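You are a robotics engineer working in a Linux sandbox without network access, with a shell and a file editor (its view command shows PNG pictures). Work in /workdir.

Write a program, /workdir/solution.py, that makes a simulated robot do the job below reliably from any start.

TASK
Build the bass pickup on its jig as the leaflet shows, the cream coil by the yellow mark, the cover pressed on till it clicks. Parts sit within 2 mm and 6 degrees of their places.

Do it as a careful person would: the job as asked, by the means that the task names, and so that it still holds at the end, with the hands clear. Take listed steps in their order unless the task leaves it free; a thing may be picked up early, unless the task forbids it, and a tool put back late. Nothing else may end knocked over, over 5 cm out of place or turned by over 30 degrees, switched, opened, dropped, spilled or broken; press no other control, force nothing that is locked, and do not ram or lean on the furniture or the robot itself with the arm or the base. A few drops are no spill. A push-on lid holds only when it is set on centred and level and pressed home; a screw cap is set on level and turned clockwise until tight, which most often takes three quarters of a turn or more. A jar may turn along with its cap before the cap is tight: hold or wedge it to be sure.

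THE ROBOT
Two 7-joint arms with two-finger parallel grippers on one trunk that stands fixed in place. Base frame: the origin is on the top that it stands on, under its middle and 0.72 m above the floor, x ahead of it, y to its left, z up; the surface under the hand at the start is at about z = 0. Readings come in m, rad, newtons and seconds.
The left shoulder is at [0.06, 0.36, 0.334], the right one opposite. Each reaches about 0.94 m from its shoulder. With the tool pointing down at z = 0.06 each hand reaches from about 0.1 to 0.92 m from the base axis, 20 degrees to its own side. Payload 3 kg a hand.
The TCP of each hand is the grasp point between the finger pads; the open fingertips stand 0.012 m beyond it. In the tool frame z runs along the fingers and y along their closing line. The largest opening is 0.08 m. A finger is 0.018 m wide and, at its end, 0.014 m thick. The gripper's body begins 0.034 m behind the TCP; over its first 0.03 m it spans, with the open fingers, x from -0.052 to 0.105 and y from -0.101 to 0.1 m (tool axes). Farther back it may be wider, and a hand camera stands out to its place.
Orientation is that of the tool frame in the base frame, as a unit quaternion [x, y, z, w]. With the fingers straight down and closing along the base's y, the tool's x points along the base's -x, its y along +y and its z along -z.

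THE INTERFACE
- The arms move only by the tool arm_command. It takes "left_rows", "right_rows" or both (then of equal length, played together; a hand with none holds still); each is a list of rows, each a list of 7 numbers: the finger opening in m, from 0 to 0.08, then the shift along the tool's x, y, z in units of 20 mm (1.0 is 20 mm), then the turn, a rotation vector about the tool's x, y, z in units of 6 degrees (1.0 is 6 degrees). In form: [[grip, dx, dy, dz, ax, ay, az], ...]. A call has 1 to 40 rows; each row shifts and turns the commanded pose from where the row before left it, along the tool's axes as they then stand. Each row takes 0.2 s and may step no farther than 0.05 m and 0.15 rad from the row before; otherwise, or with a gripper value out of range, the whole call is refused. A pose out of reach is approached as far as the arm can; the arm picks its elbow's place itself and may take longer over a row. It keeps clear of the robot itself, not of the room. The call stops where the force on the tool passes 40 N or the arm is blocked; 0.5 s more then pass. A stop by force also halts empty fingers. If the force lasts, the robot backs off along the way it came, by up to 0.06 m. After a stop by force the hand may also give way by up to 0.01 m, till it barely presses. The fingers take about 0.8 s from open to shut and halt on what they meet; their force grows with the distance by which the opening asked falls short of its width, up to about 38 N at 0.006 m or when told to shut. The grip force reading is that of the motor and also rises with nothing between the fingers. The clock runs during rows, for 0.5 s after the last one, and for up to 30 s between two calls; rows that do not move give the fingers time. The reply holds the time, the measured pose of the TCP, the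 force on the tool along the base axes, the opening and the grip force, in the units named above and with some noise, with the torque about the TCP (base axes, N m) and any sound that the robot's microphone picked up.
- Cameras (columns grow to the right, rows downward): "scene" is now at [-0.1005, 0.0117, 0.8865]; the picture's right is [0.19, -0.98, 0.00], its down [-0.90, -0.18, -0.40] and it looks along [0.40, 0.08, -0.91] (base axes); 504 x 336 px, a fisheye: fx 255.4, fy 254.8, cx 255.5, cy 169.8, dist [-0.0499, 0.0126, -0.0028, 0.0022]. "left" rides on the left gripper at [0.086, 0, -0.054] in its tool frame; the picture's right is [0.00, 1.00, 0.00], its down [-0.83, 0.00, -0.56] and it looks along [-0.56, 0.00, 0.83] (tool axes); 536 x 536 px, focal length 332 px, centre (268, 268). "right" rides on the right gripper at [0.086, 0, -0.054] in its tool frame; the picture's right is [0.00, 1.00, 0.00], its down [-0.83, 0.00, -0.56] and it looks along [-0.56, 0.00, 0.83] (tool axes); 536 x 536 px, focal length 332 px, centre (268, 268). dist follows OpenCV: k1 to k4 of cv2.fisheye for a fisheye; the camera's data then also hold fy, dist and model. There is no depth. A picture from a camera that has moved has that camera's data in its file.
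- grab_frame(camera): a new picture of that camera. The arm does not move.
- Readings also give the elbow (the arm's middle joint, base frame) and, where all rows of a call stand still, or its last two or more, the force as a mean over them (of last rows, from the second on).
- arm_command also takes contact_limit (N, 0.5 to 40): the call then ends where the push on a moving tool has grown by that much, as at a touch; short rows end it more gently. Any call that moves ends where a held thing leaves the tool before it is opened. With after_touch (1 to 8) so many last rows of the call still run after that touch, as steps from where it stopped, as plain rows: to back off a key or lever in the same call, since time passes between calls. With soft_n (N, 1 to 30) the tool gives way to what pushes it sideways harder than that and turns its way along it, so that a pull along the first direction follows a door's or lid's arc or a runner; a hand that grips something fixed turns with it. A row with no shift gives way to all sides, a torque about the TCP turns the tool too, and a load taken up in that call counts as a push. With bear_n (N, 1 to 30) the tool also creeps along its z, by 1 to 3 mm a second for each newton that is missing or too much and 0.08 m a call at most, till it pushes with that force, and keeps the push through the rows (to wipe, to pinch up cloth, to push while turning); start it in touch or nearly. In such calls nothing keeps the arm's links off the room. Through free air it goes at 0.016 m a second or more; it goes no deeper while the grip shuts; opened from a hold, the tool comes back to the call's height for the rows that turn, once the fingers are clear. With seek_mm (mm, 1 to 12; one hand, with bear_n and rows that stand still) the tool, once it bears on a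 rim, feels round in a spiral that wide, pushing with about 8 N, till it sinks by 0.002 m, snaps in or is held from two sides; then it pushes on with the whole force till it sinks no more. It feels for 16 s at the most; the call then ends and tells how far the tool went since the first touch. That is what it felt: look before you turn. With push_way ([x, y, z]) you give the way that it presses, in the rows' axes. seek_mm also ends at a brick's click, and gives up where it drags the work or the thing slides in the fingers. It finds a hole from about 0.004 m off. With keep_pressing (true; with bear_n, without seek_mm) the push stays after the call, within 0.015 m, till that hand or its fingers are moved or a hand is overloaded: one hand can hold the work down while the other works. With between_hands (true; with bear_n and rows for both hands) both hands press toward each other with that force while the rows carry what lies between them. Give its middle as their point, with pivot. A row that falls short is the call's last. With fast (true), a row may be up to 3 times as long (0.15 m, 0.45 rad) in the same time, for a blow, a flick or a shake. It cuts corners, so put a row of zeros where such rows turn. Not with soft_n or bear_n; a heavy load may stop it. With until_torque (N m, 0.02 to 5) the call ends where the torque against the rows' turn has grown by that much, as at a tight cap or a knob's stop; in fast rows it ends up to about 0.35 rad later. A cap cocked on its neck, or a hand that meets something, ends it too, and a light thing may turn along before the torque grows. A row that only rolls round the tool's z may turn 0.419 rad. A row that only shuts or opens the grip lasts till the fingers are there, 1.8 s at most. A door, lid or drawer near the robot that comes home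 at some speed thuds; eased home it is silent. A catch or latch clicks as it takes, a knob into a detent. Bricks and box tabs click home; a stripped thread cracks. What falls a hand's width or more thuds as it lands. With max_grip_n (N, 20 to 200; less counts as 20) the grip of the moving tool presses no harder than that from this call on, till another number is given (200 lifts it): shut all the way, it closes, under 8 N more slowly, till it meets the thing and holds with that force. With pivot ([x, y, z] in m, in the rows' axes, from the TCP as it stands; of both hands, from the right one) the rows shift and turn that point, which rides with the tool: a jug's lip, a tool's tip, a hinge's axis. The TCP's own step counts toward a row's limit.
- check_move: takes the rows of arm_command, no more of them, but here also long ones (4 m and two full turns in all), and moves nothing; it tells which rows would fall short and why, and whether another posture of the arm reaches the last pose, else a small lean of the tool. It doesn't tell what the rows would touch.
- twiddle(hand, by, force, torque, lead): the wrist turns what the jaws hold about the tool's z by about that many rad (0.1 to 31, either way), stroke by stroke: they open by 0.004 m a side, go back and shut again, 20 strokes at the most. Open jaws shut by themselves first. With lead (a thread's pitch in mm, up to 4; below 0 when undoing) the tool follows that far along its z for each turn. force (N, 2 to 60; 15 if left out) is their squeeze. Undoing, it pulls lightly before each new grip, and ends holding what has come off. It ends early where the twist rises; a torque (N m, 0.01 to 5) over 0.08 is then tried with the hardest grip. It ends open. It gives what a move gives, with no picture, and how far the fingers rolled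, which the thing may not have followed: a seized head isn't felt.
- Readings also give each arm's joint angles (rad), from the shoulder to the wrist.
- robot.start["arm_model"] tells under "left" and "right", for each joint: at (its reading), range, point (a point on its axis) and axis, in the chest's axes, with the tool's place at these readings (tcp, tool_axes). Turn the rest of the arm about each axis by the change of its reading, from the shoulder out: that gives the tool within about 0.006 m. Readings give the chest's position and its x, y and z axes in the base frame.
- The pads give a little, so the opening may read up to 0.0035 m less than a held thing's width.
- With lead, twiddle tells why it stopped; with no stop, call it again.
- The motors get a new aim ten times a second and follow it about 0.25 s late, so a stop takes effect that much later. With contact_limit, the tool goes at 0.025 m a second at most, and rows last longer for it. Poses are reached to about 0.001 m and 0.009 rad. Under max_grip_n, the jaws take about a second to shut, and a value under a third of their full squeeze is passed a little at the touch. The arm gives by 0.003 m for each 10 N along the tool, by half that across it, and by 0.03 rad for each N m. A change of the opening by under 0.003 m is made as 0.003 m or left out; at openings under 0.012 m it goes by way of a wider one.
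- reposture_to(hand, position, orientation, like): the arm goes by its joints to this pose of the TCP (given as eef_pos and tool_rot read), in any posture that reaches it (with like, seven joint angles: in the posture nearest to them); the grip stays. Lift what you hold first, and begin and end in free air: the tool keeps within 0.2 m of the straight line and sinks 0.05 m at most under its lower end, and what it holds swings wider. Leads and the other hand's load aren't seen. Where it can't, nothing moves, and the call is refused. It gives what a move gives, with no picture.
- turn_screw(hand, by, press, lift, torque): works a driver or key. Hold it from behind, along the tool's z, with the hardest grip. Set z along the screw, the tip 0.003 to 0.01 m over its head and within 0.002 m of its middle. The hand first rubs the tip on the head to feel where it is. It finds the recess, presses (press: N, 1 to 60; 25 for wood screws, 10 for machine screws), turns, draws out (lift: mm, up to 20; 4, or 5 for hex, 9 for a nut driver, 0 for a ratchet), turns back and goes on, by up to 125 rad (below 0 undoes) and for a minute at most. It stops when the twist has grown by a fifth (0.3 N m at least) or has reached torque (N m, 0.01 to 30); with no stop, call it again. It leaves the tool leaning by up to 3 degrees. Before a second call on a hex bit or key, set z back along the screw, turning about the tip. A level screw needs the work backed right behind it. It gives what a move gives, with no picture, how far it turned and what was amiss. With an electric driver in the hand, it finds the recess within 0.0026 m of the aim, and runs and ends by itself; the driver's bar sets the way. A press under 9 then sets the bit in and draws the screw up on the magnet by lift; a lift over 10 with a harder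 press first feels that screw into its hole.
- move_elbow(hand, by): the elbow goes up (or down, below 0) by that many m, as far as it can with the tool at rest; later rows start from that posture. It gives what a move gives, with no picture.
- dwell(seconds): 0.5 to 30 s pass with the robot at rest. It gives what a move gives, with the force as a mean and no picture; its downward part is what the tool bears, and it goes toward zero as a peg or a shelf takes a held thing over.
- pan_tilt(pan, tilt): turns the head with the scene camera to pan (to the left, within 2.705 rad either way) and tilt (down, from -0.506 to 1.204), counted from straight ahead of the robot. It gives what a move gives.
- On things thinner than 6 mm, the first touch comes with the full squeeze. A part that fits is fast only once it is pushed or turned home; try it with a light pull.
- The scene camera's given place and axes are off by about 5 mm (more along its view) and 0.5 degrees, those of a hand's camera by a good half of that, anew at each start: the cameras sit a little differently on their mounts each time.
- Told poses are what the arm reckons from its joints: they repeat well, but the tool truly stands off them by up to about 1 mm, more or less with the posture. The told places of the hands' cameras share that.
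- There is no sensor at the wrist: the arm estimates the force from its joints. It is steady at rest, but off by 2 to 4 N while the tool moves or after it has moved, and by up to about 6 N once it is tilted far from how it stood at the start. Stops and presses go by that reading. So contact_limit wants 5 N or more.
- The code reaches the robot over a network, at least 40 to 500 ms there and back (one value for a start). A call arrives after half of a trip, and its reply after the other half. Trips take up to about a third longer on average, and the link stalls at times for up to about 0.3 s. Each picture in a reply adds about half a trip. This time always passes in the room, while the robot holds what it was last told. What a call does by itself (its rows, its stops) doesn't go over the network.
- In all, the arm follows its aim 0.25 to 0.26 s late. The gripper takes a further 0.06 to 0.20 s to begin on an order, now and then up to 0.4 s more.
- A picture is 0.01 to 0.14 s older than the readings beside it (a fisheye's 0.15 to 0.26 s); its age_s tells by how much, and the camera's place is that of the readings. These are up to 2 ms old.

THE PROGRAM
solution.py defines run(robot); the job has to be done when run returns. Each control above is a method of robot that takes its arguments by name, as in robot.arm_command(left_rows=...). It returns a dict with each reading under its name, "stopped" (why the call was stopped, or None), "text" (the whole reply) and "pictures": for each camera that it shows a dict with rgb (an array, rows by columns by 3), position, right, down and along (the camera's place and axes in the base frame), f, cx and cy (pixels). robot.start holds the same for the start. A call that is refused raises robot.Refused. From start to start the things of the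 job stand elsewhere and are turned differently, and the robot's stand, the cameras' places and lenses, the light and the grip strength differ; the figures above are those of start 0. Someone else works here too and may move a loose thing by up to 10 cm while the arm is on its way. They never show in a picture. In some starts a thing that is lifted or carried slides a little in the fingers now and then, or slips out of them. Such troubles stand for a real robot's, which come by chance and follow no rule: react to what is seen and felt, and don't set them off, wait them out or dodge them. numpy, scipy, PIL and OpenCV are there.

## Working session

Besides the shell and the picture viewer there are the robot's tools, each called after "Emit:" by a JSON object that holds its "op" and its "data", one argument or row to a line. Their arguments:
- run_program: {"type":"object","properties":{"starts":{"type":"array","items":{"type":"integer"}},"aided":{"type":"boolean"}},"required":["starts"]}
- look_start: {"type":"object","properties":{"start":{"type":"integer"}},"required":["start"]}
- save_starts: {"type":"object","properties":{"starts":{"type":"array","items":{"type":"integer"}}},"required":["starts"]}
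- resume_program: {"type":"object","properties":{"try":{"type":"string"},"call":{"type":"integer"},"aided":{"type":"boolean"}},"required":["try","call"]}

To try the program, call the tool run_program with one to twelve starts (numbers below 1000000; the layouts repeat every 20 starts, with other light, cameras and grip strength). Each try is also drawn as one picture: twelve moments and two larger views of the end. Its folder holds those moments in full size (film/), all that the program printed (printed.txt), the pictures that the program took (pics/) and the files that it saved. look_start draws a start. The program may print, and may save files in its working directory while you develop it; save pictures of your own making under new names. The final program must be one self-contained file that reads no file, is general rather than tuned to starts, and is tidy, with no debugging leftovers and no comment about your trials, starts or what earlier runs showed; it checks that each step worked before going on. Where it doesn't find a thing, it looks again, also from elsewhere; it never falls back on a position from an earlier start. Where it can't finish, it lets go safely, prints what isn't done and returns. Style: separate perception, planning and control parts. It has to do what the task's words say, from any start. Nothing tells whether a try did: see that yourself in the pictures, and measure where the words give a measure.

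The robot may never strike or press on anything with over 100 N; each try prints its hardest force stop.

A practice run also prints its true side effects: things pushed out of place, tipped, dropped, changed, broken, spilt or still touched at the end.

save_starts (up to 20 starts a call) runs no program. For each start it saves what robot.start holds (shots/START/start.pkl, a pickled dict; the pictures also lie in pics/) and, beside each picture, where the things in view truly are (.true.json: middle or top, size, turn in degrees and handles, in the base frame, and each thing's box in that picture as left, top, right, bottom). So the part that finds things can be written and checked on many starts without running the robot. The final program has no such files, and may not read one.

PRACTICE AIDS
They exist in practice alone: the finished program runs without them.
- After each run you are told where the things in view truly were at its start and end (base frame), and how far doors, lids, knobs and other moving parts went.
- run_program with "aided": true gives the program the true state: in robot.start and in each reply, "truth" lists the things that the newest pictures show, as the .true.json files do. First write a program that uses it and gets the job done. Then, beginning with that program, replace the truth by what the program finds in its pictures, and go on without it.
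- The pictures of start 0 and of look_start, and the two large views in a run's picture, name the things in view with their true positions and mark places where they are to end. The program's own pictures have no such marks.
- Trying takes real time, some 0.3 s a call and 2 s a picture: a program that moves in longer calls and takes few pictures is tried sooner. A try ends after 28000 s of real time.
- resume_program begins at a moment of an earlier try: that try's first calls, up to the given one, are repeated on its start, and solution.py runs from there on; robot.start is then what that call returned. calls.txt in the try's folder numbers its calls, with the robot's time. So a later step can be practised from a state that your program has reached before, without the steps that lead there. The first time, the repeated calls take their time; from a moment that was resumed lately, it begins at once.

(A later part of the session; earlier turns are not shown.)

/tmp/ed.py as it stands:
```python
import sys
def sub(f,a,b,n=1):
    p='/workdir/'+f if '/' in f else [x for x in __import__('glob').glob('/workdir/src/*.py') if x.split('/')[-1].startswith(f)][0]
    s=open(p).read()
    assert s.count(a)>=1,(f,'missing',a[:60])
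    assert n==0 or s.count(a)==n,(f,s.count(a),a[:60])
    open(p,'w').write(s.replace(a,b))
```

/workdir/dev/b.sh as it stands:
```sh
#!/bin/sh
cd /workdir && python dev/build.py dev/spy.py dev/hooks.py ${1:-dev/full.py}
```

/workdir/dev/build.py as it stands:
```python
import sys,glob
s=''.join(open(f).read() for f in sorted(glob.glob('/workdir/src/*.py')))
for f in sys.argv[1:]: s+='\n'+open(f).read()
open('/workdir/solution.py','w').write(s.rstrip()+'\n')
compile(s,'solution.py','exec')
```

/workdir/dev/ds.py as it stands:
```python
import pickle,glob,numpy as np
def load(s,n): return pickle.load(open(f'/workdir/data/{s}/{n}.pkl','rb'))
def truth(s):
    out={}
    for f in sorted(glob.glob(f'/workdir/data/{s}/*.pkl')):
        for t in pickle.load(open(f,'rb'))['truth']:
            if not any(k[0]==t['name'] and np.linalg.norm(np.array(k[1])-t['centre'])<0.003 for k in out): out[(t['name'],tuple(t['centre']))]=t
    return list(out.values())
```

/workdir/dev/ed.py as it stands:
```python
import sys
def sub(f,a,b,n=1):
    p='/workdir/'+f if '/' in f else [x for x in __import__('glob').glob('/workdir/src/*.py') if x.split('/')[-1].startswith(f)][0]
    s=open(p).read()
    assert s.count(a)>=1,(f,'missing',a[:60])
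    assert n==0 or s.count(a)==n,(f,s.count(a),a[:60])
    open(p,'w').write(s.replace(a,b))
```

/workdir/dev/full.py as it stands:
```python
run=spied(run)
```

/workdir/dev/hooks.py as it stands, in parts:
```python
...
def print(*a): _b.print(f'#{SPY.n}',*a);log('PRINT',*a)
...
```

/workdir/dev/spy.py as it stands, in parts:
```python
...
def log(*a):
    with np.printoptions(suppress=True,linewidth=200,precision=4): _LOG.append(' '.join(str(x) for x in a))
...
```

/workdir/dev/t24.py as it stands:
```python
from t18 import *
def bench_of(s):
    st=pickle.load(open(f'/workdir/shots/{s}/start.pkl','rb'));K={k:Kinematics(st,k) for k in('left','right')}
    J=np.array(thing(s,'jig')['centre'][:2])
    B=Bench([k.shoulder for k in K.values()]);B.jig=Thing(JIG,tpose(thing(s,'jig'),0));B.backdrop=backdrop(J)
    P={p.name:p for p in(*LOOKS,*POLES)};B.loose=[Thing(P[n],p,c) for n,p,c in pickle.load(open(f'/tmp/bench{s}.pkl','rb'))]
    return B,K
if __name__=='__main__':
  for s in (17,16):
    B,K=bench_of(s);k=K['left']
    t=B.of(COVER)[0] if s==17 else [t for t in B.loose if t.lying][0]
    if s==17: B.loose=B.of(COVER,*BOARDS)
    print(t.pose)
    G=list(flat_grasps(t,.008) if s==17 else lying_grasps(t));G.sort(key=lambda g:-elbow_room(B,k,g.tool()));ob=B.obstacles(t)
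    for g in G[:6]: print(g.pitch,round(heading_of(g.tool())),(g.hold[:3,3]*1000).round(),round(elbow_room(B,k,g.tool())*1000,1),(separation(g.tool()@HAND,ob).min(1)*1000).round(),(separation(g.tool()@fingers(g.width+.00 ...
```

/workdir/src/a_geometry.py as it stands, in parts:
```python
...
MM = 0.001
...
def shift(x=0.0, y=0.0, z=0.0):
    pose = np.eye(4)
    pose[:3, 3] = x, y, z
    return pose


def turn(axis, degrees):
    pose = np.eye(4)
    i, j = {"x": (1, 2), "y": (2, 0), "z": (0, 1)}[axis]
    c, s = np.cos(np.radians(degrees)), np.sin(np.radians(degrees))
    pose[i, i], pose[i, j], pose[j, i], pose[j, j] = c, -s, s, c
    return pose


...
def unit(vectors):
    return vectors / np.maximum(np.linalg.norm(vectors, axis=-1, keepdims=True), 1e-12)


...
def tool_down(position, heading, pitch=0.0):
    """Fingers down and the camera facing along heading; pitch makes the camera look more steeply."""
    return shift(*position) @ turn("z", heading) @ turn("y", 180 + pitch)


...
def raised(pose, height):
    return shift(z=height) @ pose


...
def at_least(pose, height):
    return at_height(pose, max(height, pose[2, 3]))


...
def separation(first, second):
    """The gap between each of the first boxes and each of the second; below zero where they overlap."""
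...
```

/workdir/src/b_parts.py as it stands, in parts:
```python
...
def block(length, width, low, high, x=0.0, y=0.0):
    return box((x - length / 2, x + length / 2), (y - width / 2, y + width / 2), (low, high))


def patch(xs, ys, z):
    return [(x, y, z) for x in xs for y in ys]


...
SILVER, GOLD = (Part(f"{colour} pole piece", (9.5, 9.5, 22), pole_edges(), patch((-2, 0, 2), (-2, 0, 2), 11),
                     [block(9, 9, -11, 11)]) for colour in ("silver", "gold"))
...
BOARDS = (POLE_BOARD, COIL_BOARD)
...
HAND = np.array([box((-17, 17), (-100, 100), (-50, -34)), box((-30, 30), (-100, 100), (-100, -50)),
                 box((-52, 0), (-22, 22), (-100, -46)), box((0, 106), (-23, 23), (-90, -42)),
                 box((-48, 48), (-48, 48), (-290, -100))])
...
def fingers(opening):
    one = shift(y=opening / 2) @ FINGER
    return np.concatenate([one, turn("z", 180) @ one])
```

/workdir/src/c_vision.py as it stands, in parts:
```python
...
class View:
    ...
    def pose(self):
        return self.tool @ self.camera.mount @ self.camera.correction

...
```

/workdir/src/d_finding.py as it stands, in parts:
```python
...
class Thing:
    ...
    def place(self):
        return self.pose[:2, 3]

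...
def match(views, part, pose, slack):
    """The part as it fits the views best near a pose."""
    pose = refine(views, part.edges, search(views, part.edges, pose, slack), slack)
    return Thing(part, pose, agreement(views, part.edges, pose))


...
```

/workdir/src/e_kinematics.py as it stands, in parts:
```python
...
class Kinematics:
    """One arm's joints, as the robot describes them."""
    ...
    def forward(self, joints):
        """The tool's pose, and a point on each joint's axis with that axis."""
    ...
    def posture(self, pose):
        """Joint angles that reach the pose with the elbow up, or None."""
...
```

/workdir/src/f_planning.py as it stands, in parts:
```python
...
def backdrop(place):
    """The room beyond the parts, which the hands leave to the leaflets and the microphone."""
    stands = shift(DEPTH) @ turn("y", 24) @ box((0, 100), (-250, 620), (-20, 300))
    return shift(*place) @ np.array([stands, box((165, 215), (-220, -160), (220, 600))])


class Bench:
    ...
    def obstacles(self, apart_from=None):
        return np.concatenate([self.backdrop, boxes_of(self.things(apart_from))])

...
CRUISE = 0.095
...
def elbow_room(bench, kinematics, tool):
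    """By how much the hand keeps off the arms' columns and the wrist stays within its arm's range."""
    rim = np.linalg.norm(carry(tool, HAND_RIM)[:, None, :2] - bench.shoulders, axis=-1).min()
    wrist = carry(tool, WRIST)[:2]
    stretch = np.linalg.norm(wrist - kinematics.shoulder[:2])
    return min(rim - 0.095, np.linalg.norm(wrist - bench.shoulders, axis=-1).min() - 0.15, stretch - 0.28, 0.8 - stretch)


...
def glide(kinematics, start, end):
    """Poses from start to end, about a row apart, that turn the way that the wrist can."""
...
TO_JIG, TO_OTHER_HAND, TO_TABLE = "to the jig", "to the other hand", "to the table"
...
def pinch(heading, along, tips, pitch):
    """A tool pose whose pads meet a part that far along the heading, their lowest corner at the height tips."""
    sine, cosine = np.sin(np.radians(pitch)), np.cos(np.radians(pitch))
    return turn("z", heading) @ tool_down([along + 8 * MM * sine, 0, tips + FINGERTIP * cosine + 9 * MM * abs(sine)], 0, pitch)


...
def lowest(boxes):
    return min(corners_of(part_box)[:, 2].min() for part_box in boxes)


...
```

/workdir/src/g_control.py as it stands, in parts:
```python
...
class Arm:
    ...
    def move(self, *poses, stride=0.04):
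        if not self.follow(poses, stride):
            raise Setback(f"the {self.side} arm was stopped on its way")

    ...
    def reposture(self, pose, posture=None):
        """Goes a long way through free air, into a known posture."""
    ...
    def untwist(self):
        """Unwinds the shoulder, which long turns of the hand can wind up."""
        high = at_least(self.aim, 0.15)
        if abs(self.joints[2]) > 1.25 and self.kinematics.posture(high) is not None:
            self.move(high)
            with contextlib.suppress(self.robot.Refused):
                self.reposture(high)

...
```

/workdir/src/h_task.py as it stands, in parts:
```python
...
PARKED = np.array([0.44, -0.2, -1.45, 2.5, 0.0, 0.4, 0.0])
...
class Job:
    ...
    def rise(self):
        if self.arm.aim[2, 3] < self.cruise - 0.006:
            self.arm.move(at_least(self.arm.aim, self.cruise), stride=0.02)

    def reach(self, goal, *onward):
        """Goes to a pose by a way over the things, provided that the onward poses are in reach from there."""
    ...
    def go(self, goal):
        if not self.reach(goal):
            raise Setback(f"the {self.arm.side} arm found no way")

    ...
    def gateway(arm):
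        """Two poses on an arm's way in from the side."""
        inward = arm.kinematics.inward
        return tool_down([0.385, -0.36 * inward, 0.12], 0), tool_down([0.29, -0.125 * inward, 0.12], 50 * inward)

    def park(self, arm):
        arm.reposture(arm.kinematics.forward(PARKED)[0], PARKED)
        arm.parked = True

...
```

```bash
cd /workdir/dev && python - <<'E'
from ed import sub
sub('f','patch((-52, 80, 105), (-21, 21), -50)','patch((-52, 80, 105), (-21, 0, 21), -50)')
E
cd ..; python dev/build.py; cd dev; cat > t32.py <<'E'
from t24 import *
B,K=bench_of(16)
t=[t for t in B.loose if t.lying][0]
B.loose=[x for x in B.loose if x is t or x.part in BOARDS or (x.part is GOLD and x.place[0]>.2)]
ob=B.obstacles(t)
k=K['left'];out=[]
for h,p,a,r in itertools.product(range(-175,-135,5),range(-26,-10,2),(-4,0,4,8),(-8,-4,0,4,8)):
    tool=shift(*t.pose[:3,3])@shift(a*MM)@turn('z',h)@turn('x',r)@pinch(0,0,-3.7*MM,p)
    op=9.5*MM+.33*MM*abs(h+180)+3*MM
    tool=raised(tool,.001-lowest(tool@fingers(op)))
    v=(elbow_room(B,k,tool)*1000-10,separation(tool@HAND,ob).min()*1000,separation(tool@fingers(op),ob[:-1]).min()*1000)
    out.append((min(v),h,p,a,r,np.round(v,1)))
out.sort(key=lambda o:-o[0])
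for o in out[:6]+[o for o in out if o[4]==0][:12]: print(o[1:])
E
python t32.py
```

```text
(-155, -18, 0, 8, array([3.9, 4. , 4.8]))
(-150, -18, 0, 8, array([3.1, 6.5, 2.9]))
(-140, -20, -4, 8, array([2.9, 2.9, 3.2]))
(-145, -20, -4, 8, array([3. , 2.8, 5.1]))
(-150, -20, 0, 8, array([5.4, 2.7, 3. ]))
(-150, -20, -4, 8, array([3.4, 2.7, 6.9]))
(-150, -20, 0, 0, array([0.4, 2.6, 1. ]))
(-140, -20, -4, 0, array([-0.2,  2.6,  1.3]))
(-155, -20, 0, 0, array([-0. , -0.6,  2.8]))
(-145, -20, 0, 0, array([ 1.2,  2.6, -0.8]))
(-165, -14, 8, 0, array([-1. ,  2.1, -1. ]))
(-165, -16, 8, 0, array([ 0.8, -1. , -1.1]))
(-145, -20, -4, 0, array([-1.2,  2.6,  3. ]))
(-145, -18, 0, 0, array([-1.2,  6.4, -0.8]))
(-155, -22, 0, 0, array([ 2.2, -1.3,  2.8]))
(-155, -22, -4, 0, array([-0. , -1.3,  6.5]))
(-150, -22, 0, 0, array([ 2.7, -1.3,  1. ]))
(-150, -22, -4, 0, array([ 0.4, -1.3,  4.7]))
```

```bash
cd /workdir/dev && python - <<'E'
from ed import sub
sub('f','''    ways += [(skew, 0, across, across + 0.33 * MM * abs(skew), TO_TABLE, 9 + (skew / 15) ** 2) for skew in (-40, -30, -20, 20, 30, 40)]
''','''    ways += [(way * skew, along, across, across + 0.33 * MM * skew, TO_TABLE, 9 + (skew / 18) ** 2 + abs(along) / 3)
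             for way in (-1, 1) for skew in (20, 26, 32) for along in (-3, 0, 3)]
''')
sub('f','itertools.product(ways, (0, 180), range(-24, 33, 8))','itertools.product(ways, (0, 180), range(-24, 29, 4))')
sub('f','separation(tool @ HAND, obstacles).min() > 3 * MM','separation(tool @ HAND, obstacles).min() > 2 * MM')
sub('f','''def letting_go(''','''def hover(bench, kinematics, tool, height):
    """A pose over a tool pose; where room is tight, it is drawn toward the middle of the table."""
    inward = unit(HUB - tool[:2, 3]) * max(AMPLE - elbow_room(bench, kinematics, tool), 0)
    return shift(*inward) @ at_least(tool, height)


def letting_go(''')
sub('f','15 * max(1 - room / 0.022, 0) ** 2','15 * max(1 - room / AMPLE, 0) ** 2')
sub('f','''HUB = np.array''','''AMPLE = 0.022
HUB = np.array''')
sub('f','for pose in (tool, at_least(grasp.tool(0.03), CRUISE))','for pose in (tool, grasp.tool(0.03))')
sub('h','''                if self.reach(at_least(grasp.tool(0.03), max(CRUISE, grasp.tool(0.07)[2, 3])), grasp.tool(0.03), grasp.tool()):
''','''                above = hover(self.bench, arm.kinematics, grasp.tool(0.03), max(CRUISE, grasp.tool(0.07)[2, 3]))
                if self.reach(above, *map(grasp.tool, (0.03, 0.015, 0))):
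''')
sub('h','''        arm.move(raised(arm.aim, 0.01), at_least(raised(arm.aim, 0.03), self.cruise), stride=0.02)
''','''        clear = raised(arm.aim, 0.03)
        arm.move(raised(arm.aim, 0.01), clear, hover(self.bench, arm.kinematics, clear, self.cruise), stride=0.02)
''')
sub('h','''            self.arm.move(at_least(self.arm.aim, self.cruise), stride=0.02)
''','''            clear = at_least(self.arm.aim, min(self.arm.aim[2, 3] + 0.03, self.cruise))
            self.arm.move(clear, hover(self.bench, self.arm.kinematics, clear, self.cruise), stride=0.02)
''')
sub('h','''        clear = raised(arm.aim, 0.03)
        arm.move(raised(arm.aim, 0.01), clear, hover(self.bench, arm.kinematics, clear, self.cruise), stride=0.02)
''','''        self.rise()
''')
sub('h','''        if self.arm.aim[2, 3] < self.cruise - 0.006:
            clear = at_least(self.arm.aim, min(self.arm.aim[2, 3] + 0.03, self.cruise))
            self.arm.move(clear, hover(self.bench, self.arm.kinematics, clear, self.cruise), stride=0.02)
''','''        arm, climb = self.arm, self.cruise - self.arm.aim[2, 3]
        if climb > 0.006:
            clear = [raised(arm.aim, min(climb, 0.03) * share) for share in (1 / 3, 1)]
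            arm.move(*clear, hover(self.bench, arm.kinematics, clear[-1], self.cruise), stride=0.021)
''')
E
cd /workdir && python dev/build.py && cd dev && timeout 560 python t22.py 16 17; cd /workdir; python dev/resume.py 016_start16 7 13
```

```text
16 15 r9(p-24,a39,o14) r0 r0 r1 r0 r0 l0 l26T(p-12,a2,o16) l0 l0 l0 l1 l1 2
17 15 r0 r0 r1 r0 r0 l0 l0 l3H(p0,a10,o14) l0 l0 l0 l9H(p4,a9,o6) l15(p16,a38,o14) 1
call 300
```

Emit:
{"op": "resume_program", "data": {
  "try": "016_start16",
  "call": 300,
  "aided": true
}}

```text
start 16: the program ran to its end; ended at 827 s after 264 calls; force stops 1, the hardest at 60 N; side effects: none; picture: runs/019_start16/film.png
truly, at the start (base frame, m): pickup base plate middle [0.232, 0.325, 0.02], turned -85.0 degrees; ferrite bar middle [0.241, 0.211, 0.019], turned -85.0 degrees; cream coil middle [0.317, 0.335, 0.015], turned -85.0 degrees; red coil middle [0.347, 0.142, 0.012], turned 43.0 degrees; gold pole piece middle [0.292, -0.172, 0.011], turned 76.0 degrees; gold pole piece middle [0.292, -0.215, 0.011], turned 125.0 degrees; pickup cover middle [0.22, -0.297, 0.019], turned 0.0 degrees; boom microphone middle [0.43, -0.17, 0.287], turned 90.0 degrees; pedal leaflet middle [0.554, -0.02, 0.133], turned -90.0 degrees; pole board middle [0.22, -0.215, 0.008], turned -90.0 degrees; pickup jig middle [0.24, 0.02, 0.027], turned -90.0 degrees
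truly, at the end (base frame, m): cream coil middle [0.227, 0.02, 0.035], turned -90.0 degrees; silver pole piece middle [0.227, 0.049, 0.033], turned -98.0 degrees; silver pole piece middle [0.227, 0.03, 0.033], turned -18.0 degrees; silver pole piece middle [0.228, -0.008, 0.033], turned -119.0 degrees; silver pole piece middle [0.227, 0.011, 0.033], turned 89.0 degrees; red coil middle [0.252, 0.02, 0.035], turned 90.0 degrees; gold pole piece middle [0.252, 0.048, 0.033], turned 76.0 degrees; gold pole piece middle [0.252, 0.03, 0.033], turned 124.0 degrees; gold pole piece middle [0.252, -0.009, 0.033], turned 99.0 degrees; gold pole piece middle [0.252, 0.01, 0.033], turned -90.0 degrees; pickup cover middle [0.24, 0.02, 0.032], turned 90.0 degrees; pickup jig middle [0.24, 0.02, 0.027], turned -90.0 degrees; pole board middle [0.22, -0.215, 0.008], turned -90.0 degrees; coil board middle [0.276, 0.274, 0.008], turned -85.0 degrees; boom microphone middle [0.43, -0.17, 0.287], turned 61.0 degrees; pedal leaflet middle [0.554, -0.02, 0.133], turned -90.0 degrees
#127 Setback: the right arm was stopped on its way.
#130 Setback: the right arm was stopped on its way.
#132 Setback: the right arm was stopped on its way.
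#134 Setback: the right arm was stopped on its way.
#136 Setback: the right arm was stopped on its way.
```

```bash
cd /workdir && cat > dev/lc.sh <<'E'
#!/bin/sh
# log lines between two call numbers
awk -v a=$2 -v b=$3 '/^  #/{n=substr($1,2)+0} n>=a&&n<=b' /workdir/runs/$1/log.txt | sed 's/  */ /g; s/\[ /[/g; s/ hand would fall short://; s/the arm would meet the robot.s body/body/; s/; no clear.*//; s/arm_c //; s/, / /g; s/contact_limit/cl/; s/the force on the tool changed by as much as was asked; the/touch/; s/ e \[.*//' | grep -v "PIC\|every row" | cut -c1-${4:-250}
E
chmod +x dev/lc.sh; dev/lc.sh 019_start16 75 140
```

```text
INHAND 0.3 0.3 [0. -0.02 -0.47 0. 0. -0. ] slid [0. -0.01 -0.29 0. -0. 0. ] err [0.3 -0.2 -0.1] yaw 0.0 tilt 0.3/1
JIGCHECK False 0.71 [-1.54 0.3 -0.15] err [0.1 0.4 -0.4] yaw 0.2 tilt 0.0/0
 #78 r t=561.6 [263.3 40.3 98.1] F [-0.29 -1.66 -0.45] gap 8.3 43.0 q [2.0 0.34 -0.86 2.45 0.54 0.66 -0.0]
 #82 r t=565.9 [239.7 64.8 91.2] F [0.0 -1.1 -0.4] gap 8.3 42.8 q [1.96 0.43 -0.73 2.31 0.24 0.82 -0.53]
 #86 r t=569.4 [240.8 39.9 100.3] F [-0.6 -0.65 0.22] gap 8.3 42.9 q [1.9 0.22 -0.7 2.59 0.36 0.41 -0.69]
JIG right jig [2.402e+02 2.070e+01 1.000e-01] s1.00 err [0.2 0.7 -0.4] yaw 0.1 tilt 0.0/0 [1.5 -1.47 -0.24 -0.14 0.08 0.11]
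 #90 r t=572.8 [228.5 -7.6 89.7] F [-0.9 -0.9 0.2] gap 8.3 43.7 q [1.91 0.13 -0.72 2.74 0.3 0.31 -0.67]
 #91 r t=573.7 [228.2 -7.6 89.7] F [-0.86 -0.98 0.28] gap 8.3 42.9 q [1.91 0.13 -0.72 2.74 0.3 0.31 -0.67]
 #92 r t=578.0 [228. -7.2 56.4] F [-0.5 -0.5 -0.1] gap 8.3 43.2 {'cl': 8.0} q [1.8 0.27 -0.54 2.7 0.61 0.25 -0.89]
 #93 r t=578.9 [228.1 -7.2 57.5] F [-0.5 -0.4 -0.3] gap 8.3 43.0 q [1.8 0.27 -0.55 2.7 0.6 0.25 -0.89]
 #94 r t=580.4 [228.1 -7.2 57.4] F [-0.49 -0.41 -0.16] gap 16.5 0.2 q [1.8 0.27 -0.55 2.7 0.6 0.25 -0.89]
 #95 r t=582.8 [227.9 -7.3 65.2] F [-1.4 -0.3 -1.3] gap 16.5 0.0 q [1.84 0.24 -0.59 2.71 0.55 0.26 -0.85]
 #96 r t=584.1 [228. -7.3 94.9] F [-0.6 -1.0 -0.7] gap 16.5 0.1 q [1.96 0.12 -0.78 2.75 0.27 0.32 -0.64]
 #98 r t=585.8 [239.6 41. 101.3] F [-0.57 -0.55 -0.17] gap 79.9 0.0 q [1.92 0.21 -0.7 2.59 0.35 0.4 -0.68]
JIGCHECK True 0.69 [0.3 0.1 -0.09] err [0.2 0.6 -0.4] yaw 0.1 tilt 0.0/0
SEAT silver pole piece (np.float64(0.74) array([0.11 0.03 -0.27 -0.  0.  0. ])) [0.03 0.34 0.4 ] err [0.2 -0.9 0.1] yaw 0.0 tilt 0.0/0
===== gold pole piece [-28.5 12. 33. ]
 #102 r t=590.4 [290.2 -168.2 95.4] F [0.19 -0.25 -0.76] gap 23.8 0.0 q [1.51 -0.18 -1.0 3.0 -0.56 0.28 -0.5]
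GRASP right gold pole piece [291. -172.3 11. ] s1.13 to the jig cost 0.6 open 23.5 pitch 0 hold [0. 0. 14.] head 90
SECOND True 0.72 [1.94 0.28 -0.2 0. -0. -0. ] err [1. -0. -0.2] yaw 0.0 tilt 0.0/0
 #105 r t=594.5 [293.4 -171.9 54.3] F [-1.0 -0.9 0.1] gap 23.8 0.1 {'cl': 8.0} q [1.47 0.14 -0.57 2.95 0.8 0.11 -1.46]
SECOND True 0.65 [0.09 0.1 -0.18 0. 0. -0. ] err [1.1 0.1 -0.3] yaw 0.0 tilt 0.0/0
 #108 r t=599.0 [293.4 -171.7 24.5] F [-1.6 -1.1 1.0] gap 23.8 0.1 {'cl': 8.0} q [1.26 0.3 -0.28 2.83 1.29 0.09 -1.86]
 #109 r t=600.5 [293.4 -171.9 24.5] F [-1.59 -1.23 1.17] gap 8.3 42.6 q [1.26 0.3 -0.28 2.83 1.29 0.09 -1.86]
 #110 r t=603.6 [293.3 -169.3 95.4] F [-1.0 0.0 -1.0] gap 8.3 43.1 q [2.61 0.69 -1.56 2.91 1.31 0.72 -1.74]
 #112 r t=606.2 [252.1 49.5 87.3] F [-1.3 -0.6 0.7] gap 8.3 43.0 q [2.49 0.78 -1.23 2.45 1.18 0.8 -1.23]
INHAND 0.44 0.43 [0. -0.01 0.77 -0. -0. 0. ] slid [0. -0.02 0.82 0. -0. 0. ] err [0.3 0.3 0.4] yaw 0.0 tilt 0.3/0
JIGCHECK True 0.59 [0.27 -0.47 0.26] err [0. 0.5 -0.4] yaw 0.1 tilt 0.0/0
 #115 r t=608.7 [251.9 48.5 87.6] F [-1.0 -0.7 0.1] gap 8.3 42.9 q [2.49 0.77 -1.23 2.45 1.18 0.8 -1.23]
 #116 r t=612.6 [252.3 48.7 55.8] F [-0.2 -0.7 0.1] gap 8.3 43.4 {'cl': 8.0} q [2.34 0.72 -1.05 2.44 1.18 0.67 -1.24]
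 #117 r t=613.5 [252.3 48.6 55.9] F [-0.2 -0.7 0.1] gap 8.3 42.9 q [2.34 0.72 -1.05 2.44 1.18 0.67 -1.24]
 #118 r t=615.0 [253.2 48.8 56.3] F [1.46 -0.37 0.05] gap 15.8 0.0 q [2.34 0.72 -1.05 2.44 1.18 0.67 -1.24]
 #119 r t=617.5 [252.3 48.7 64.1] F [-0.1 -0.5 -0.5] gap 16.5 0.0 q [2.36 0.7 -1.08 2.44 1.15 0.68 -1.22]
 #120 r t=618.9 [251.9 48.5 94.6] F [0.5 -0.6 -0.4] gap 16.5 0.1 q [2.45 0.65 -1.2 2.47 1.06 0.71 -1.16]
 #122 r t=620.4 [240.5 40.2 100.3] F [-0.1 -0.91 0.16] gap 79.9 0.1 q [2.52 0.62 -1.24 2.52 1.04 0.7 -1.14]
JIGCHECK True 0.67 [-0.06 0.03 0.06] err [0.1 0.5 -0.4] yaw 0.2 tilt 0.0/0
SEAT gold pole piece (np.float64(0.49) array([0.24 0.18 -1.22 0.  -0.  -0. ])) [-0.33 1.2 2.7 ] err [-0. 1. 0.1] yaw 0.0 tilt 0.0/0
===== gold pole piece [-9.5 12. 33. ]
 #126 r t=624.7 [289.8 -125. 120.4] F [-0.54 -0.9 -0.07] gap 79.9 0.2 q [2.74 0.64 -1.67 2.85 1.12 0.73 -0.84]
 #127 repos r t=628.0 [312.1 -176.3 73.7] F [-0.2 -0.3 -0.6] gap 79.9 0.1 q [2.17 0.4 -1.35 2.8 0.86 0.64 -0.76] stopped (right hand): the arm was blocked (hand on something outside); the commanded pose the right wrist leant on something up to 35 N |
PRINT Setback: the right arm was stopped on its way.
 #128 r t=629.4 [311.4 -175.9 95.4] F [-0.5 0.0 -1.4] gap 79.9 0.0 q [2.37 0.42 -1.57 2.82 0.8 0.71 -0.72] hardest press of base trunk or arm so far: 34 N | stops so far: 1
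 #129 r t=630.5 [311.7 -176.1 150.7] F [-1.1 0.0 -0.7] gap 79.9 0.1 q [2.66 0.6 -1.91 2.81 0.77 0.95 -0.72] hardest press of base trunk or arm so far: 34 N | stops so far: 1
 #130 repos r t=632.2 [315. -172.4 128.9] F [-0.4 -0.4 0.3] gap 79.9 0.1 q [2.49 0.52 -1.73 2.76 0.71 0.92 -0.63] stopped (right hand): the arm was blocked (hand on something outside); the commanded pose the right wrist leant on something up to 92 N 
PRINT Setback: the right arm was stopped on its way.
 #131 r t=633.2 [314.9 -172.3 150.1] F [-1.3 0.9 0.0] gap 79.9 0.1 q [2.58 0.58 -1.84 2.76 0.7 1.0 -0.63] the right wrist leant on something up to 18 N | hardest press of base trunk or arm so far: 61 N | stops so far: 2
 #132 repos r t=634.5 [314.9 -175.3 146.2] F [-0.5 0.2 -0.1] gap 79.9 0.1 q [2.55 0.57 -1.81 2.75 0.69 1.0 -0.62] stopped (right hand): the arm was blocked (hand on something outside); the commanded pose the right wrist leant on something up to 39 N 
PRINT Setback: the right arm was stopped on its way.
 #133 r t=635.5 [314.8 -175.6 149.6] F [-0.8 0.4 0.2] gap 79.9 0.1 q [2.57 0.58 -1.83 2.75 0.69 1.02 -0.62] the right wrist leant on something up to 9 N | hardest press of base trunk or arm so far: 61 N | stops so far: 3
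 #134 repos r t=636.7 [314.6 -175.6 148.2] F [-0.7 0.2 -0.4] gap 79.9 0.1 q [2.56 0.58 -1.82 2.75 0.69 1.01 -0.62] stopped (right hand): the arm was blocked (hand on something outside); the commanded pose the right wrist leant on something up to 25 N
PRINT Setback: the right arm was stopped on its way.
 #135 r t=637.7 [314.6 -175.5 149.9] F [-0.7 0.2 -0.8] gap 79.9 0.1 q [2.56 0.58 -1.83 2.75 0.69 1.02 -0.62] the right wrist leant on something up to 4 N | hardest press of base trunk or arm so far: 61 N | stops so far: 4
 #136 repos r t=639.2 [318.7 -135.3 134.6] F [-20.4 -9.1 11.2] gap 79.9 0.0 q [2.6 0.54 -1.76 2.78 0.92 0.82 -0.67] stopped (right hand): the force on the tool passed its limit at 60 N (the readings are fro hardest press of base trunk or arm so far: 
PRINT Setback: the right arm was stopped on its way.
 #137 r t=640.3 [319. -148.6 155.9] F [-0.3 0.3 -1.2] gap 79.9 0.0 q [2.65 0.6 -1.87 2.77 0.85 0.95 -0.67] hardest press of base trunk or arm so far: 61 N | stops so far: 5 the hardest at 60 N
 #138 repos r t=644.6 [318.4 -135.3 150.3] F [-2.0 0.1 -0.6] gap 79.9 0.2 q [0.69 -0.21 0.01 2.84 0.14 0.6 -0.12] hardest press of base trunk or arm so far: 61 N | stops so far: 5 the hardest at 60 N
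 #140 r t=646.2 [289.8 -125.1 119.9] F [-0.71 -1.33 0.4] gap 79.9 0.1 q [0.71 -0.16 0.09 2.95 0.04 0.35 -0.1] hardest press of base trunk or arm so far: 61 N | stops so far: 5 the hardest at 60 N
```

View /workdir/runs/019_start16/film.png

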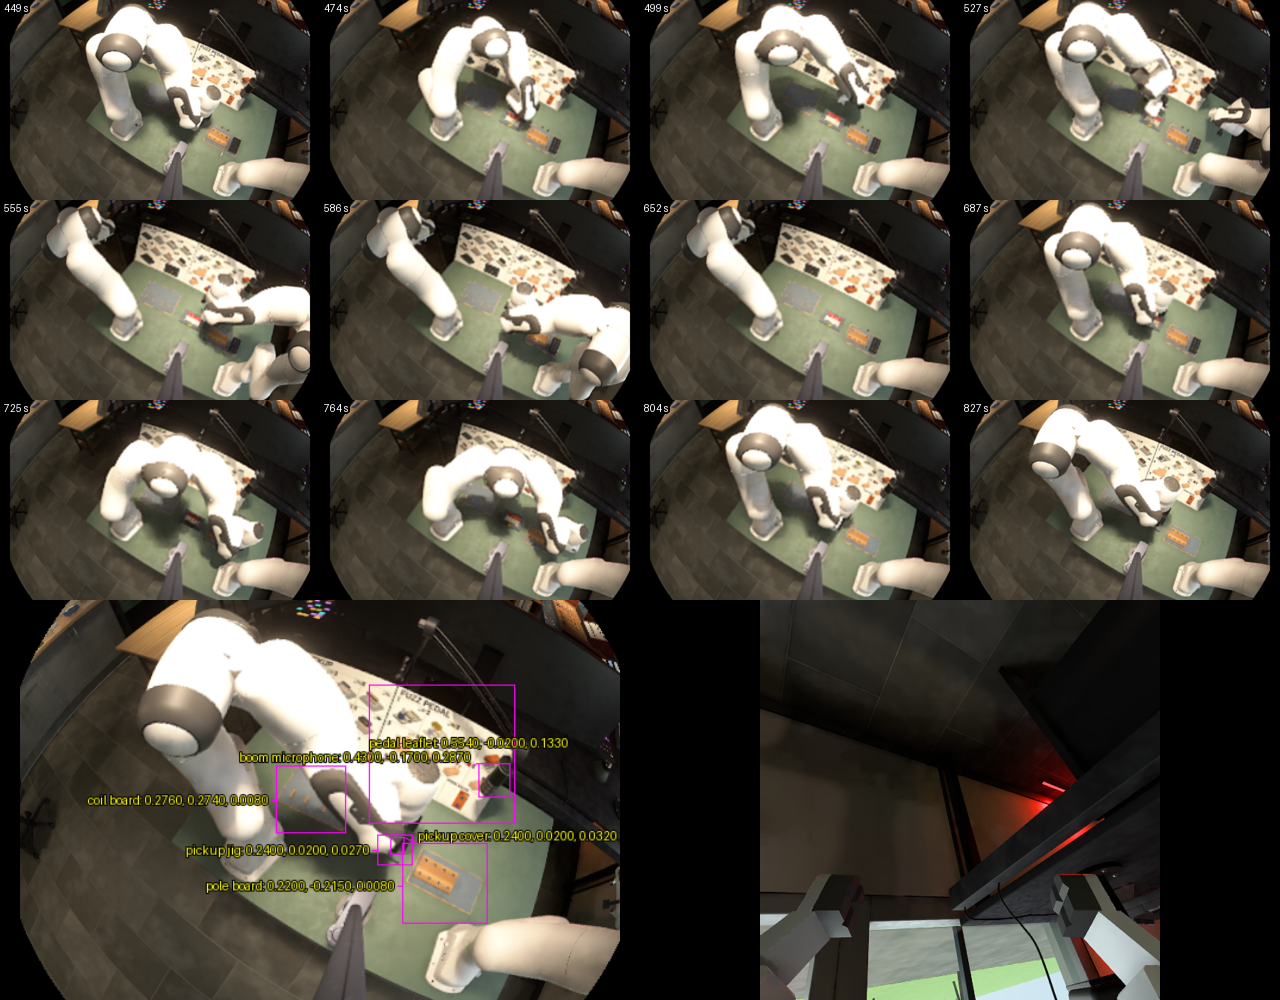

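```bash
cd /workdir && sed -n '1,2p;425,428p' runs/019_start16/calls.txt | cut -c1-150; cat > dev/probe17.py <<'E'
def run(robot):
    def show(tag,r): print(tag,round(r['time_s'],1),r['right_eef_pos'],r['right_joint angles'],r['right_elbow'],r['stopped'],[l for l in r['text'].splitlines() if not l.startswith(('left_','right_','time_s','chest','head pan','stopped'))])
    show('start',robot.start)
    for i in range(2): show('up',robot.move_elbow(hand='right',by=0.2))
    def mv(d):
        r=robot.dwell(seconds=.5);R=Rotation.from_quat(r['right_tool_rot']).as_matrix();s=R.T@np.array(d)/8/.02
        show('mv',robot.arm_command(right_rows=[[.08,*s.tolist(),0,0,0]]*8))
    mv([-.02,.15,0])
    for i in range(2): show('up',robot.move_elbow(hand='right',by=0.2))
    mv([0,.1,0])
    for i in range(2): show('up',robot.move_elbow(hand='right',by=0.2))
E
python dev/build.py dev/probe17.py
```

```text
1 1.2 s arm_command
2 4.3 s reposture_to
425 622.4 s check_move
426 624.7 s arm_command
427 628.0 s reposture_to
428 629.4 s arm_command
```

Emit:
{"op": "resume_program", "data": {
  "try": "019_start16",
  "call": 426
}}

```text
start 16: the program ran to its end; ended at 639 s after 10 calls; force stops 0; side effects: none; picture: runs/020_start16/film.png
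truly, at the start (base frame, m): pickup base plate middle [0.232, 0.325, 0.02], turned -85.0 degrees; ferrite bar middle [0.241, 0.211, 0.019], turned -85.0 degrees; cream coil middle [0.317, 0.335, 0.015], turned -85.0 degrees; red coil middle [0.347, 0.142, 0.012], turned 43.0 degrees; gold pole piece middle [0.292, -0.172, 0.011], turned 76.0 degrees; gold pole piece middle [0.292, -0.215, 0.011], turned 125.0 degrees; pickup cover middle [0.22, -0.297, 0.019], turned 0.0 degrees; boom microphone middle [0.43, -0.17, 0.287], turned 90.0 degrees; pedal leaflet middle [0.554, -0.02, 0.133], turned -90.0 degrees; pole board middle [0.22, -0.215, 0.008], turned -90.0 degrees; pickup jig middle [0.24, 0.02, 0.027], turned -90.0 degrees
truly, at the end (base frame, m): pickup base plate middle [0.24, 0.02, 0.024], turned -90.0 degrees; ferrite bar middle [0.24, 0.019, 0.025], turned -91.0 degrees; cream coil middle [0.228, 0.02, 0.035], turned -90.0 degrees; silver pole piece middle [0.228, 0.049, 0.033], turned -99.0 degrees; silver pole piece middle [0.228, 0.03, 0.033], turned -18.0 degrees; silver pole piece middle [0.228, -0.008, 0.033], turned -120.0 degrees; silver pole piece middle [0.228, 0.011, 0.033], turned 92.0 degrees; red coil middle [0.252, 0.02, 0.035], turned 90.0 degrees; gold pole piece middle [0.252, 0.048, 0.033], turned 76.0 degrees; gold pole piece middle [0.292, -0.215, 0.011], turned 125.0 degrees; gold pole piece middle [0.186, -0.249, 0.019], turned 83.0 degrees; gold pole piece middle [0.243, -0.223, 0.019], turned -90.0 degrees; pickup cover middle [0.22, -0.297, 0.019], turned 0.0 degrees; pickup jig middle [0.24, 0.02, 0.027], turned -90.0 degrees; coil board middle [0.276, 0.274, 0.008], turned -85.0 degrees; pedal leaflet middle [0.554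, -0.02, 0.133], turned -90.0 degrees
start 624.7 [0.2899, -0.1252, 0.1204] [2.735, 0.644, -1.674, 2.854, 1.122, 0.728, -0.836] [-0.076, -0.2119, 0.5918] None ["right joints allow a turn about the tool's z of: [2.967, -2.967]"]
up 626.0 [0.2899, -0.1252, 0.1205] [2.829, 0.426, -1.808, 2.885, 0.89, 0.546, -0.688] [-0.0231, -0.249, 0.6301] None ['right hand out of reach, approached as far as the arm can: row 1']
up 627.0 [0.29, -0.1252, 0.1206] [2.829, 0.426, -1.806, 2.885, 0.892, 0.546, -0.688] [-0.0231, -0.249, 0.6301] None ['right hand out of reach, approached as far as the arm can: row 1']
mv 630.5 [0.2696, 0.0253, 0.1205] [2.478, 0.49, -1.299, 2.541, 0.853, 0.648, -0.4] [-0.0241, -0.1941, 0.6022] None ["right joints allow a turn about the tool's z of: [2.094, -3.665]"]
up 632.1 [0.27, 0.0251, 0.1208] [2.051, 0.175, -0.929, 2.594, 0.311, 0.466, -0.023] [0.0709, -0.2379, 0.637] None ['right hand out of reach, approached as far as the arm can: row 1']
up 633.1 [0.27, 0.025, 0.1207] [2.051, 0.175, -0.929, 2.594, 0.314, 0.466, -0.026] [0.0709, -0.2379, 0.637] None ['right hand out of reach, approached as far as the arm can: row 1']
mv 636.6 [0.2695, 0.1255, 0.1194] [1.943, 0.415, -0.752, 2.274, 0.496, 0.62, -0.054] [0.0461, -0.169, 0.599] None ["right joints allow a turn about the tool's z of: [2.443, -4.014]"]
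up 637.8 [0.2699, 0.1258, 0.1201] [1.794, 0.367, -0.607, 2.283, 0.375, 0.592, 0.026] [0.0672, -0.1781, 0.6049] None ['right hand out of reach, approached as far as the arm can: row 1']
up 639.1 [0.27, 0.1257, 0.1201] [1.522, 0.318, -0.346, 2.292, 0.199, 0.564, 0.15] [0.0962, -0.1889, 0.6097] None ['right hand out of reach, approached as far as the arm can: row 1']
```

```bash
cd /workdir/dev && cat > t33.py <<'E'
from common import *
import re,glob,ast
st=pickle.load(open('/workdir/shots/0/start.pkl','rb'));K={k[0]:Kinematics(st,k) for k in('left','right')}
print(K['l'].forward(K['l'].zero)[1].round(3),K['l'].tool[:3,3])
for f in sorted(glob.glob('/workdir/runs/01[4-9]*/log.txt')):
    last={};mx=[]
    for l in open(f):
        m=re.match(r'  #(\d+) (\w+) (\w) .* q (\[[^]]*\])',l)
        if not m: continue
        q=np.array(ast.literal_eval(m[4]));s=m[3];mx.append(abs(q[2]))
        if m[2]=='repos' and s in last and abs(last[s][2])>.5 and abs(last[s][2]+1.45)>.2:
            P=np.array([K[s].forward(x)[0][:3,3] for x in np.linspace(last[s],q,9)])
            dev=P-np.linspace(P[0],P[-1],9)
            print(f.split('/')[3],m[1],s,last[s],q[:3],(P[0]*1000).round(),(P[-1]*1000).round(),'dev',(dev[4]*1000).round())
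        last[s]=q
    print(f.split('/')[3],np.percentile(mx,[50,90,97]).round(2))
E
python t33.py | cut -c1-200
```

```text
[[0.06 0.36 0.33]
 [0.06 0.36 0.33]
 [0.   0.39 0.64]
 [0.07 0.34 0.66]
 [0.4  0.16 0.53]
 [0.4  0.16 0.53]
 [0.47 0.11 0.43]] [0.47 0.11 0.33]
014_start0 443 r [ 0.26 -0.2   0.63  2.95  0.33  0.37 -0.3 ] [ 0.   -0.17 -0.  ] [ 288. -127.  121.] [ 386. -360.  120.] dev [25. 11.  3.]
014_start0 544 r [ 0.32 -0.17  0.55  2.94  0.26  0.36 -0.26] [ 0.   -0.17 -0.  ] [ 290. -124.  118.] [ 386. -360.  120.] dev [25.  9.  2.]
014_start0 579 l [-0.88  0.1   1.88  2.6  -0.53  0.64 -1.16] [ 0.84 -0.04  0.18] [301.   4. 164.] [301.  -0. 168.] dev [ -3.   9. -21.]
014_start0 725 l [-1.23  0.04  2.24  2.59 -0.41  0.63 -1.13] [ 0.7  -0.02  0.33] [303.   1. 165.] [298.  -0. 163.] dev [ -2.   4. -11.]
014_start0 [0.34 0.78 1.46]
014_start1 314 l [-1.18  0.55  1.71  2.87 -1.03  0.63  0.62] [-0.01 -0.17  0.02] [290. 126. 120.] [386. 358. 120.] dev [-47.  23. -79.]
014_start1 403 l [-0.23 -0.12  1.28  2.62 -0.17  0.57 -1.43] [ 0.95 -0.03  0.08] [297.   1. 164.] [296.  -2. 163.] dev [-0. -5. 11.]
014_start1 447 r [-0.26 -0.16  1.32  2.62 -0.12  0.57 -1.46] [ 0.89 -0.04  0.13] [298.   0. 167.] [300.   1. 168.] dev [-0.  6. 15.]
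014_start1 [0.37 0.72 1.45]
014_start2 312 r [ 0.13 -0.21  0.78  2.94  0.4   0.38 -0.35] [-0.   -0.17  0.  ] [ 289. -126.  120.] [ 388. -360.  121.] dev [26. 11.  5.]
014_start2 437 l [ 0.05 -0.22  0.87  2.93  0.46  0.39 -0.39] [-0.   -0.17  0.  ] [291. 125. 120.] [386. 360. 120.] dev [ 27. -10.   6.]
014_start2 469 r [ 1.63 -0.24 -0.98  2.92 -0.54  0.41  0.3 ] [-0.   -0.17  0.01] [ 292. -125.  120.] [ 384. -357.  120.] dev [28. 11.  8.]
014_start2 [0.33 0.65 1.44]
014_start3 [0.33 0.6  0.77]
015_start4 260 l [-0.56  0.81  1.37  2.34 -1.04  0.74 -3.21] [-0.42  0.47  1.2 ] [394. -42. 164.] [400. -37. 163.] dev [-8. -0. -6.]
015_start4 266 l [-1.37 -0.17  2.11  2.51  0.01  0.39 -2.39] [0.7  0.09 0.  ] [442.  40. 166.] [441.  41. 164.] dev [  7. -15.  54.]
015_start4 428 r [-0.09  0.62  1.26  2.21 -1.    1.02 -0.83] [ 1.13  0.21 -0.02] [316. 104. 166.] [315. 106. 166.] dev [-23. -25. -65.]
015_start4 [0.26 0.8  1.38]
015_start5 312 l [-1.18  0.55  1.72  2.87 -1.04  0.64  0.63] [-0.01 -0.17  0.01] [289. 125. 121.] [386. 361. 120.] dev [-47.  22. -80.]
015_start5 354 r [ 0.36 -0.19  0.51  2.95  0.25  0.37 -0.24] [-0.01 -0.17  0.01] [ 289. -126.  121.] [ 386. -360.  120.] dev [25. 10.  2.]
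015_start5 389 l [-0.86  0.11  1.86  2.6  -0.54  0.64 -1.16] [ 0.85 -0.04  0.17] [300.   3. 164.] [300.   2. 167.] dev [ -3.  10. -23.]
015_start5 [0.37 0.76 1.44]
015_start6 257 l [ 2.75 -0.43 -1.96  2.4  -0.53  0.47 -3.53] [-0.43  0.47  1.21] [398. -42. 167.] [401. -39. 167.] dev [52. 25. 72.]
015_start6 261 l [-1.07  0.05  2.09  2.59 -0.44  0.64 -1.11] [ 0.88 -0.02  0.14] [299.  -0. 165.] [302.   2. 163.] dev [ -2.   5. -12.]
015_start6 299 l [-0.48  0.54  1.74  2.62 -0.7   1.    0.28] [ 1.23 -0.12  0.09] [159.   3. 164.] [160.  -1. 167.] dev [ -9.  54. -80.]
015_start6 [0.34 0.73 1.44]
016_start0 315 l [ 0.06 -0.22  0.87  2.94  0.47  0.38 -0.4 ] [-0.   -0.17  0.  ] [287. 126. 118.] [386. 360. 120.] dev [ 27. -12.   6.]
016_start0 [0.39 1.01 1.7 ]
016_start1 291 r [ 0.16 -0.2   0.74  2.94  0.38  0.37 -0.33] [-0.02 -0.17  0.02] [ 291. -125.  120.] [ 386. -361.  120.] dev [26. 10.  4.]
016_start1 400 l [-0.1  -0.27  1.05  2.92  0.58  0.43 -0.47] [-0.   -0.17  0.  ] [291. 127. 120.] [386. 360. 120.] dev [ 29. -12.  11.]
016_start1 424 r [ 1.57 -0.23 -0.91  2.93 -0.48  0.39  0.26] [ 0.   -0.17 -0.  ] [ 291. -124.  121.] [ 384. -360.  120.] dev [28. 10.  7.]
016_start1 [0.32 0.8  1.33]
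016_start16 273 r [ 0.16 -0.2   0.75  2.94  0.36  0.36 -0.32] [-0.02 -0.17  0.02] [ 290. -122.  120.] [ 386. -361.  120.] dev [27. 10.  4.]
016_start16 [0.41 0.69 0.87]
017_start16 [0.15 0.37 0.41]
018_start16 [0.16 0.45 0.53]
019_start16 70 l [-0.12 -0.26  1.08  2.92  0.62  0.41 -0.51] [-0.01 -0.17  0.01] [290. 125. 118.] [388. 361. 121.] dev [ 30. -12.  11.]
019_start16 127 r [ 2.74  0.64 -1.67  2.85  1.12  0.73 -0.84] [ 2.17  0.4  -1.35] [ 287. -122.  120.] [ 312. -175.   73.] dev [ 2. -7. -6.]
019_start16 130 r [ 2.66  0.6  -1.91  2.81  0.77  0.95 -0.72] [ 2.49  0.52 -1.73] [ 314. -176.  152.] [ 315. -172.  129.] dev [ 0. -1. -0.]
019_start16 132 r [ 2.58  0.58 -1.84  2.76  0.7   1.   -0.63] [ 2.55  0.57 -1.81] [ 315. -174.  149.] [ 315. -174.  146.] dev [ 0. -0. -0.]
019_start16 134 r [ 2.57  0.58 -1.83  2.75  0.69  1.02 -0.62] [ 2.56  0.58 -1.82] [ 313. -173.  150.] [ 315. -174.  148.] dev [ 0.  0. -0.]
019_start16 136 r [ 2.56  0.58 -1.83  2.75  0.69  1.02 -0.62] [ 2.6   0.54 -1.76] [ 315. -175.  150.] [ 318. -136.  134.] dev [ 0.  2. -1.]
019_start16 138 r [ 2.65  0.6  -1.87  2.77  0.85  0.95 -0.67] [ 0.69 -0.21  0.01] [ 317. -147.  155.] [ 320. -134.  152.] dev [-67. -47. -95.]
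019_start16 [0.31 1.51 1.83]
```

```bash
cd /workdir/dev && python - <<'E'
from ed import sub
sub('g','''    def untwist(self):
        """Unwinds the shoulder, which long turns of the hand can wind up."""
        high = at_least(self.aim, 0.15)
        if abs(self.joints[2]) > 1.25 and self.kinematics.posture(high) is not None:
            self.move(high)
            with contextlib.suppress(self.robot.Refused):
                self.reposture(high)

''','')
sub('f','''def tiles_around(''','''def room_to_swing(bench, kinematics, start, end):
    """Whether hand and wrist keep well clear of all things while the joints go from one posture to another."""
    swept = []
    for tool, points, _ in map(kinematics.forward, np.linspace(start, end, 9)):
        swept += [*tool @ HAND, shift(*points[5]) @ block(80, 80, -40, 40)]
    return separation(np.array(swept), bench.obstacles()).min() > 0.06


def tiles_around(''')
sub('h','''    def reach(self, goal, *onward):''','''    def untwist(self):
        """Unwinds the shoulder, which long turns of the hand can wind up."""
        arm, high = self.arm, at_least(self.arm.aim, ALOFT)
        plain = arm.kinematics.posture(high)
        if plain is not None and abs(arm.joints[2]) > abs(plain[2]) + 0.9:
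            arm.move(high)
            if room_to_swing(self.bench, arm.kinematics, arm.joints, plain):
                with contextlib.suppress(self.robot.Refused):
                    arm.reposture(high, plain)

    def reach(self, goal, *onward):''')
sub('h','arm.untwist()','self.untwist()',2)
sub('h','''    def leave(self):
        outer, inner = self.gateway(self.arm)
        self.go(inner)
        self.arm.reposture(outer)
        self.park(self.arm)
''','''    def straighten(self):
        """Brings the arm into its plain posture over the middle of the table, where it has room for that."""
        inward = self.arm.kinematics.inward
        middle = tool_down([*HUB + [-0.02, 0.03 * inward], ALOFT], 70 * inward)
        self.go(middle)
        self.arm.reposture(middle)

    def leave(self, arm):
        for pose in reversed(self.gateway(arm)):
            arm.reposture(pose)
        self.park(arm)
''')
sub('h','''            self.leave()
            self.arm = arm
''','''            self.straighten()
            self.leave(self.arm)
            self.arm = arm
''')
sub('h','''        meeting = tool_down([*HUB, 0.125], 90 * giver.kinematics.inward)
        self.go(meeting)
        try:
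            giver.move(*glide(giver.kinematics, giver.aim, meeting @ turn("y", -45)))
''','''        self.straighten()
        try:
            giver.reposture(tool_down([*HUB, 0.125], 90 * giver.kinematics.inward, -45))
''')
sub('h','''            self.arm = leaving
            leaving.move(leaving.aim @''','''            leaving.move(leaving.aim @''')
sub('h','''            self.leave()
        self.arm = staying''','''            self.leave(leaving)
        self.arm = staying''')
sub('h','ATTEMPTS = 10','ALOFT = 0.17\nATTEMPTS = 10')
sub('h','self.arm.move(at_least(self.arm.aim, 0.15), stride=0.02)','self.arm.move(at_least(self.arm.aim, ALOFT), stride=0.02)')
sub('f','stretch - 0.28, 0.8 - stretch)','(stretch - 0.28) / 3, 0.8 - stretch)')
E
cd ..; python dev/build.py; cd dev; cat > t34.py <<'E'
from common import *
st=pickle.load(open('/workdir/shots/0/start.pkl','rb'))
for s in('left','right'):
    k=Kinematics(st,s);i=k.inward
    P=dict(mid=tool_down([*HUB + [-0.02, 0.03 * i], ALOFT], 70 * i),meet=tool_down([*HUB, 0.125], 90 * i, -45),inner=tool_down([0.29, -0.125 * i, 0.12], 50 * i),outer=tool_down([0.385, -0.36 * i, 0.12], 0))
    Q={n:k.posture(p) for n,p in P.items()};Q['park']=PARKED
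    print(Q)
    for a,b in(('mid','meet'),('mid','inner'),('inner','outer'),('outer','park')):
      if Q[b] is not None:
        T=[k.forward(x)[0] for x in np.linspace(Q[a],Q[b],9)]
        print(a,b,(T[4][:3,3]*1000).round(),[round(1000*separation(np.concatenate([t@HAND for t in T]),backdrop(j)).min()) for j in([.24,.02],[.29,.07],[.29,-.03])])
E
python t34.py
```

```text
{'mid': array([ 1.06, -0.01,  0.  ,  2.57,  0.  ,  0.59, -0.16]), 'meet': array([ 0.71,  0.07,  0.23,  2.66,  2.09,  0.49, -2.64]), 'inner': array([ 0.8 , -0.16,  0.  ,  2.95,  0.  ,  0.35, -0.08]), 'outer': array([ 0.  , -0.17,  0.  ,  2.96,  0.  ,  0.35,  0.  ]), 'park': array([ 0.44, -0.2 , -1.45,  2.5 ,  0.  ,  0.4 ,  0.  ])}
mid meet [277. -25. 147.] [94, 86, 147]
mid inner [294.  48. 144.] [94, 86, 158]
inner outer [361. 233. 120.] [79, 124, 124]
outer park [448. 550. 187.] [48, 93, 93]
{'mid': array([ 1.06, -0.01, -0.  ,  2.57,  0.  ,  0.59, -0.16]), 'meet': array([ 0.71,  0.07,  0.23,  2.66,  2.09,  0.49, -2.64]), 'inner': array([ 0.8 , -0.16, -0.  ,  2.95,  0.  ,  0.35, -0.08]), 'outer': array([-0.  , -0.17, -0.  ,  2.96,  0.  ,  0.35, -0.  ]), 'park': array([ 0.44, -0.2 , -1.45,  2.5 ,  0.  ,  0.4 ,  0.  ])}
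mid meet [277.  25. 147.] [7, 49, 64]
mid inner [294. -48. 144.] [15, 60, 69]
inner outer [ 361. -233.  120.] [1, 66, 30]
outer park [ 448. -550.  187.] [60, 115, 40]
```

```bash
cd /workdir/dev && python - <<'E'
from ed import sub
sub('f','(stretch - 0.28) / 3','(stretch - 0.28) / 2')
E
cd ..; dev/b.sh
```

```text
(no output)
```

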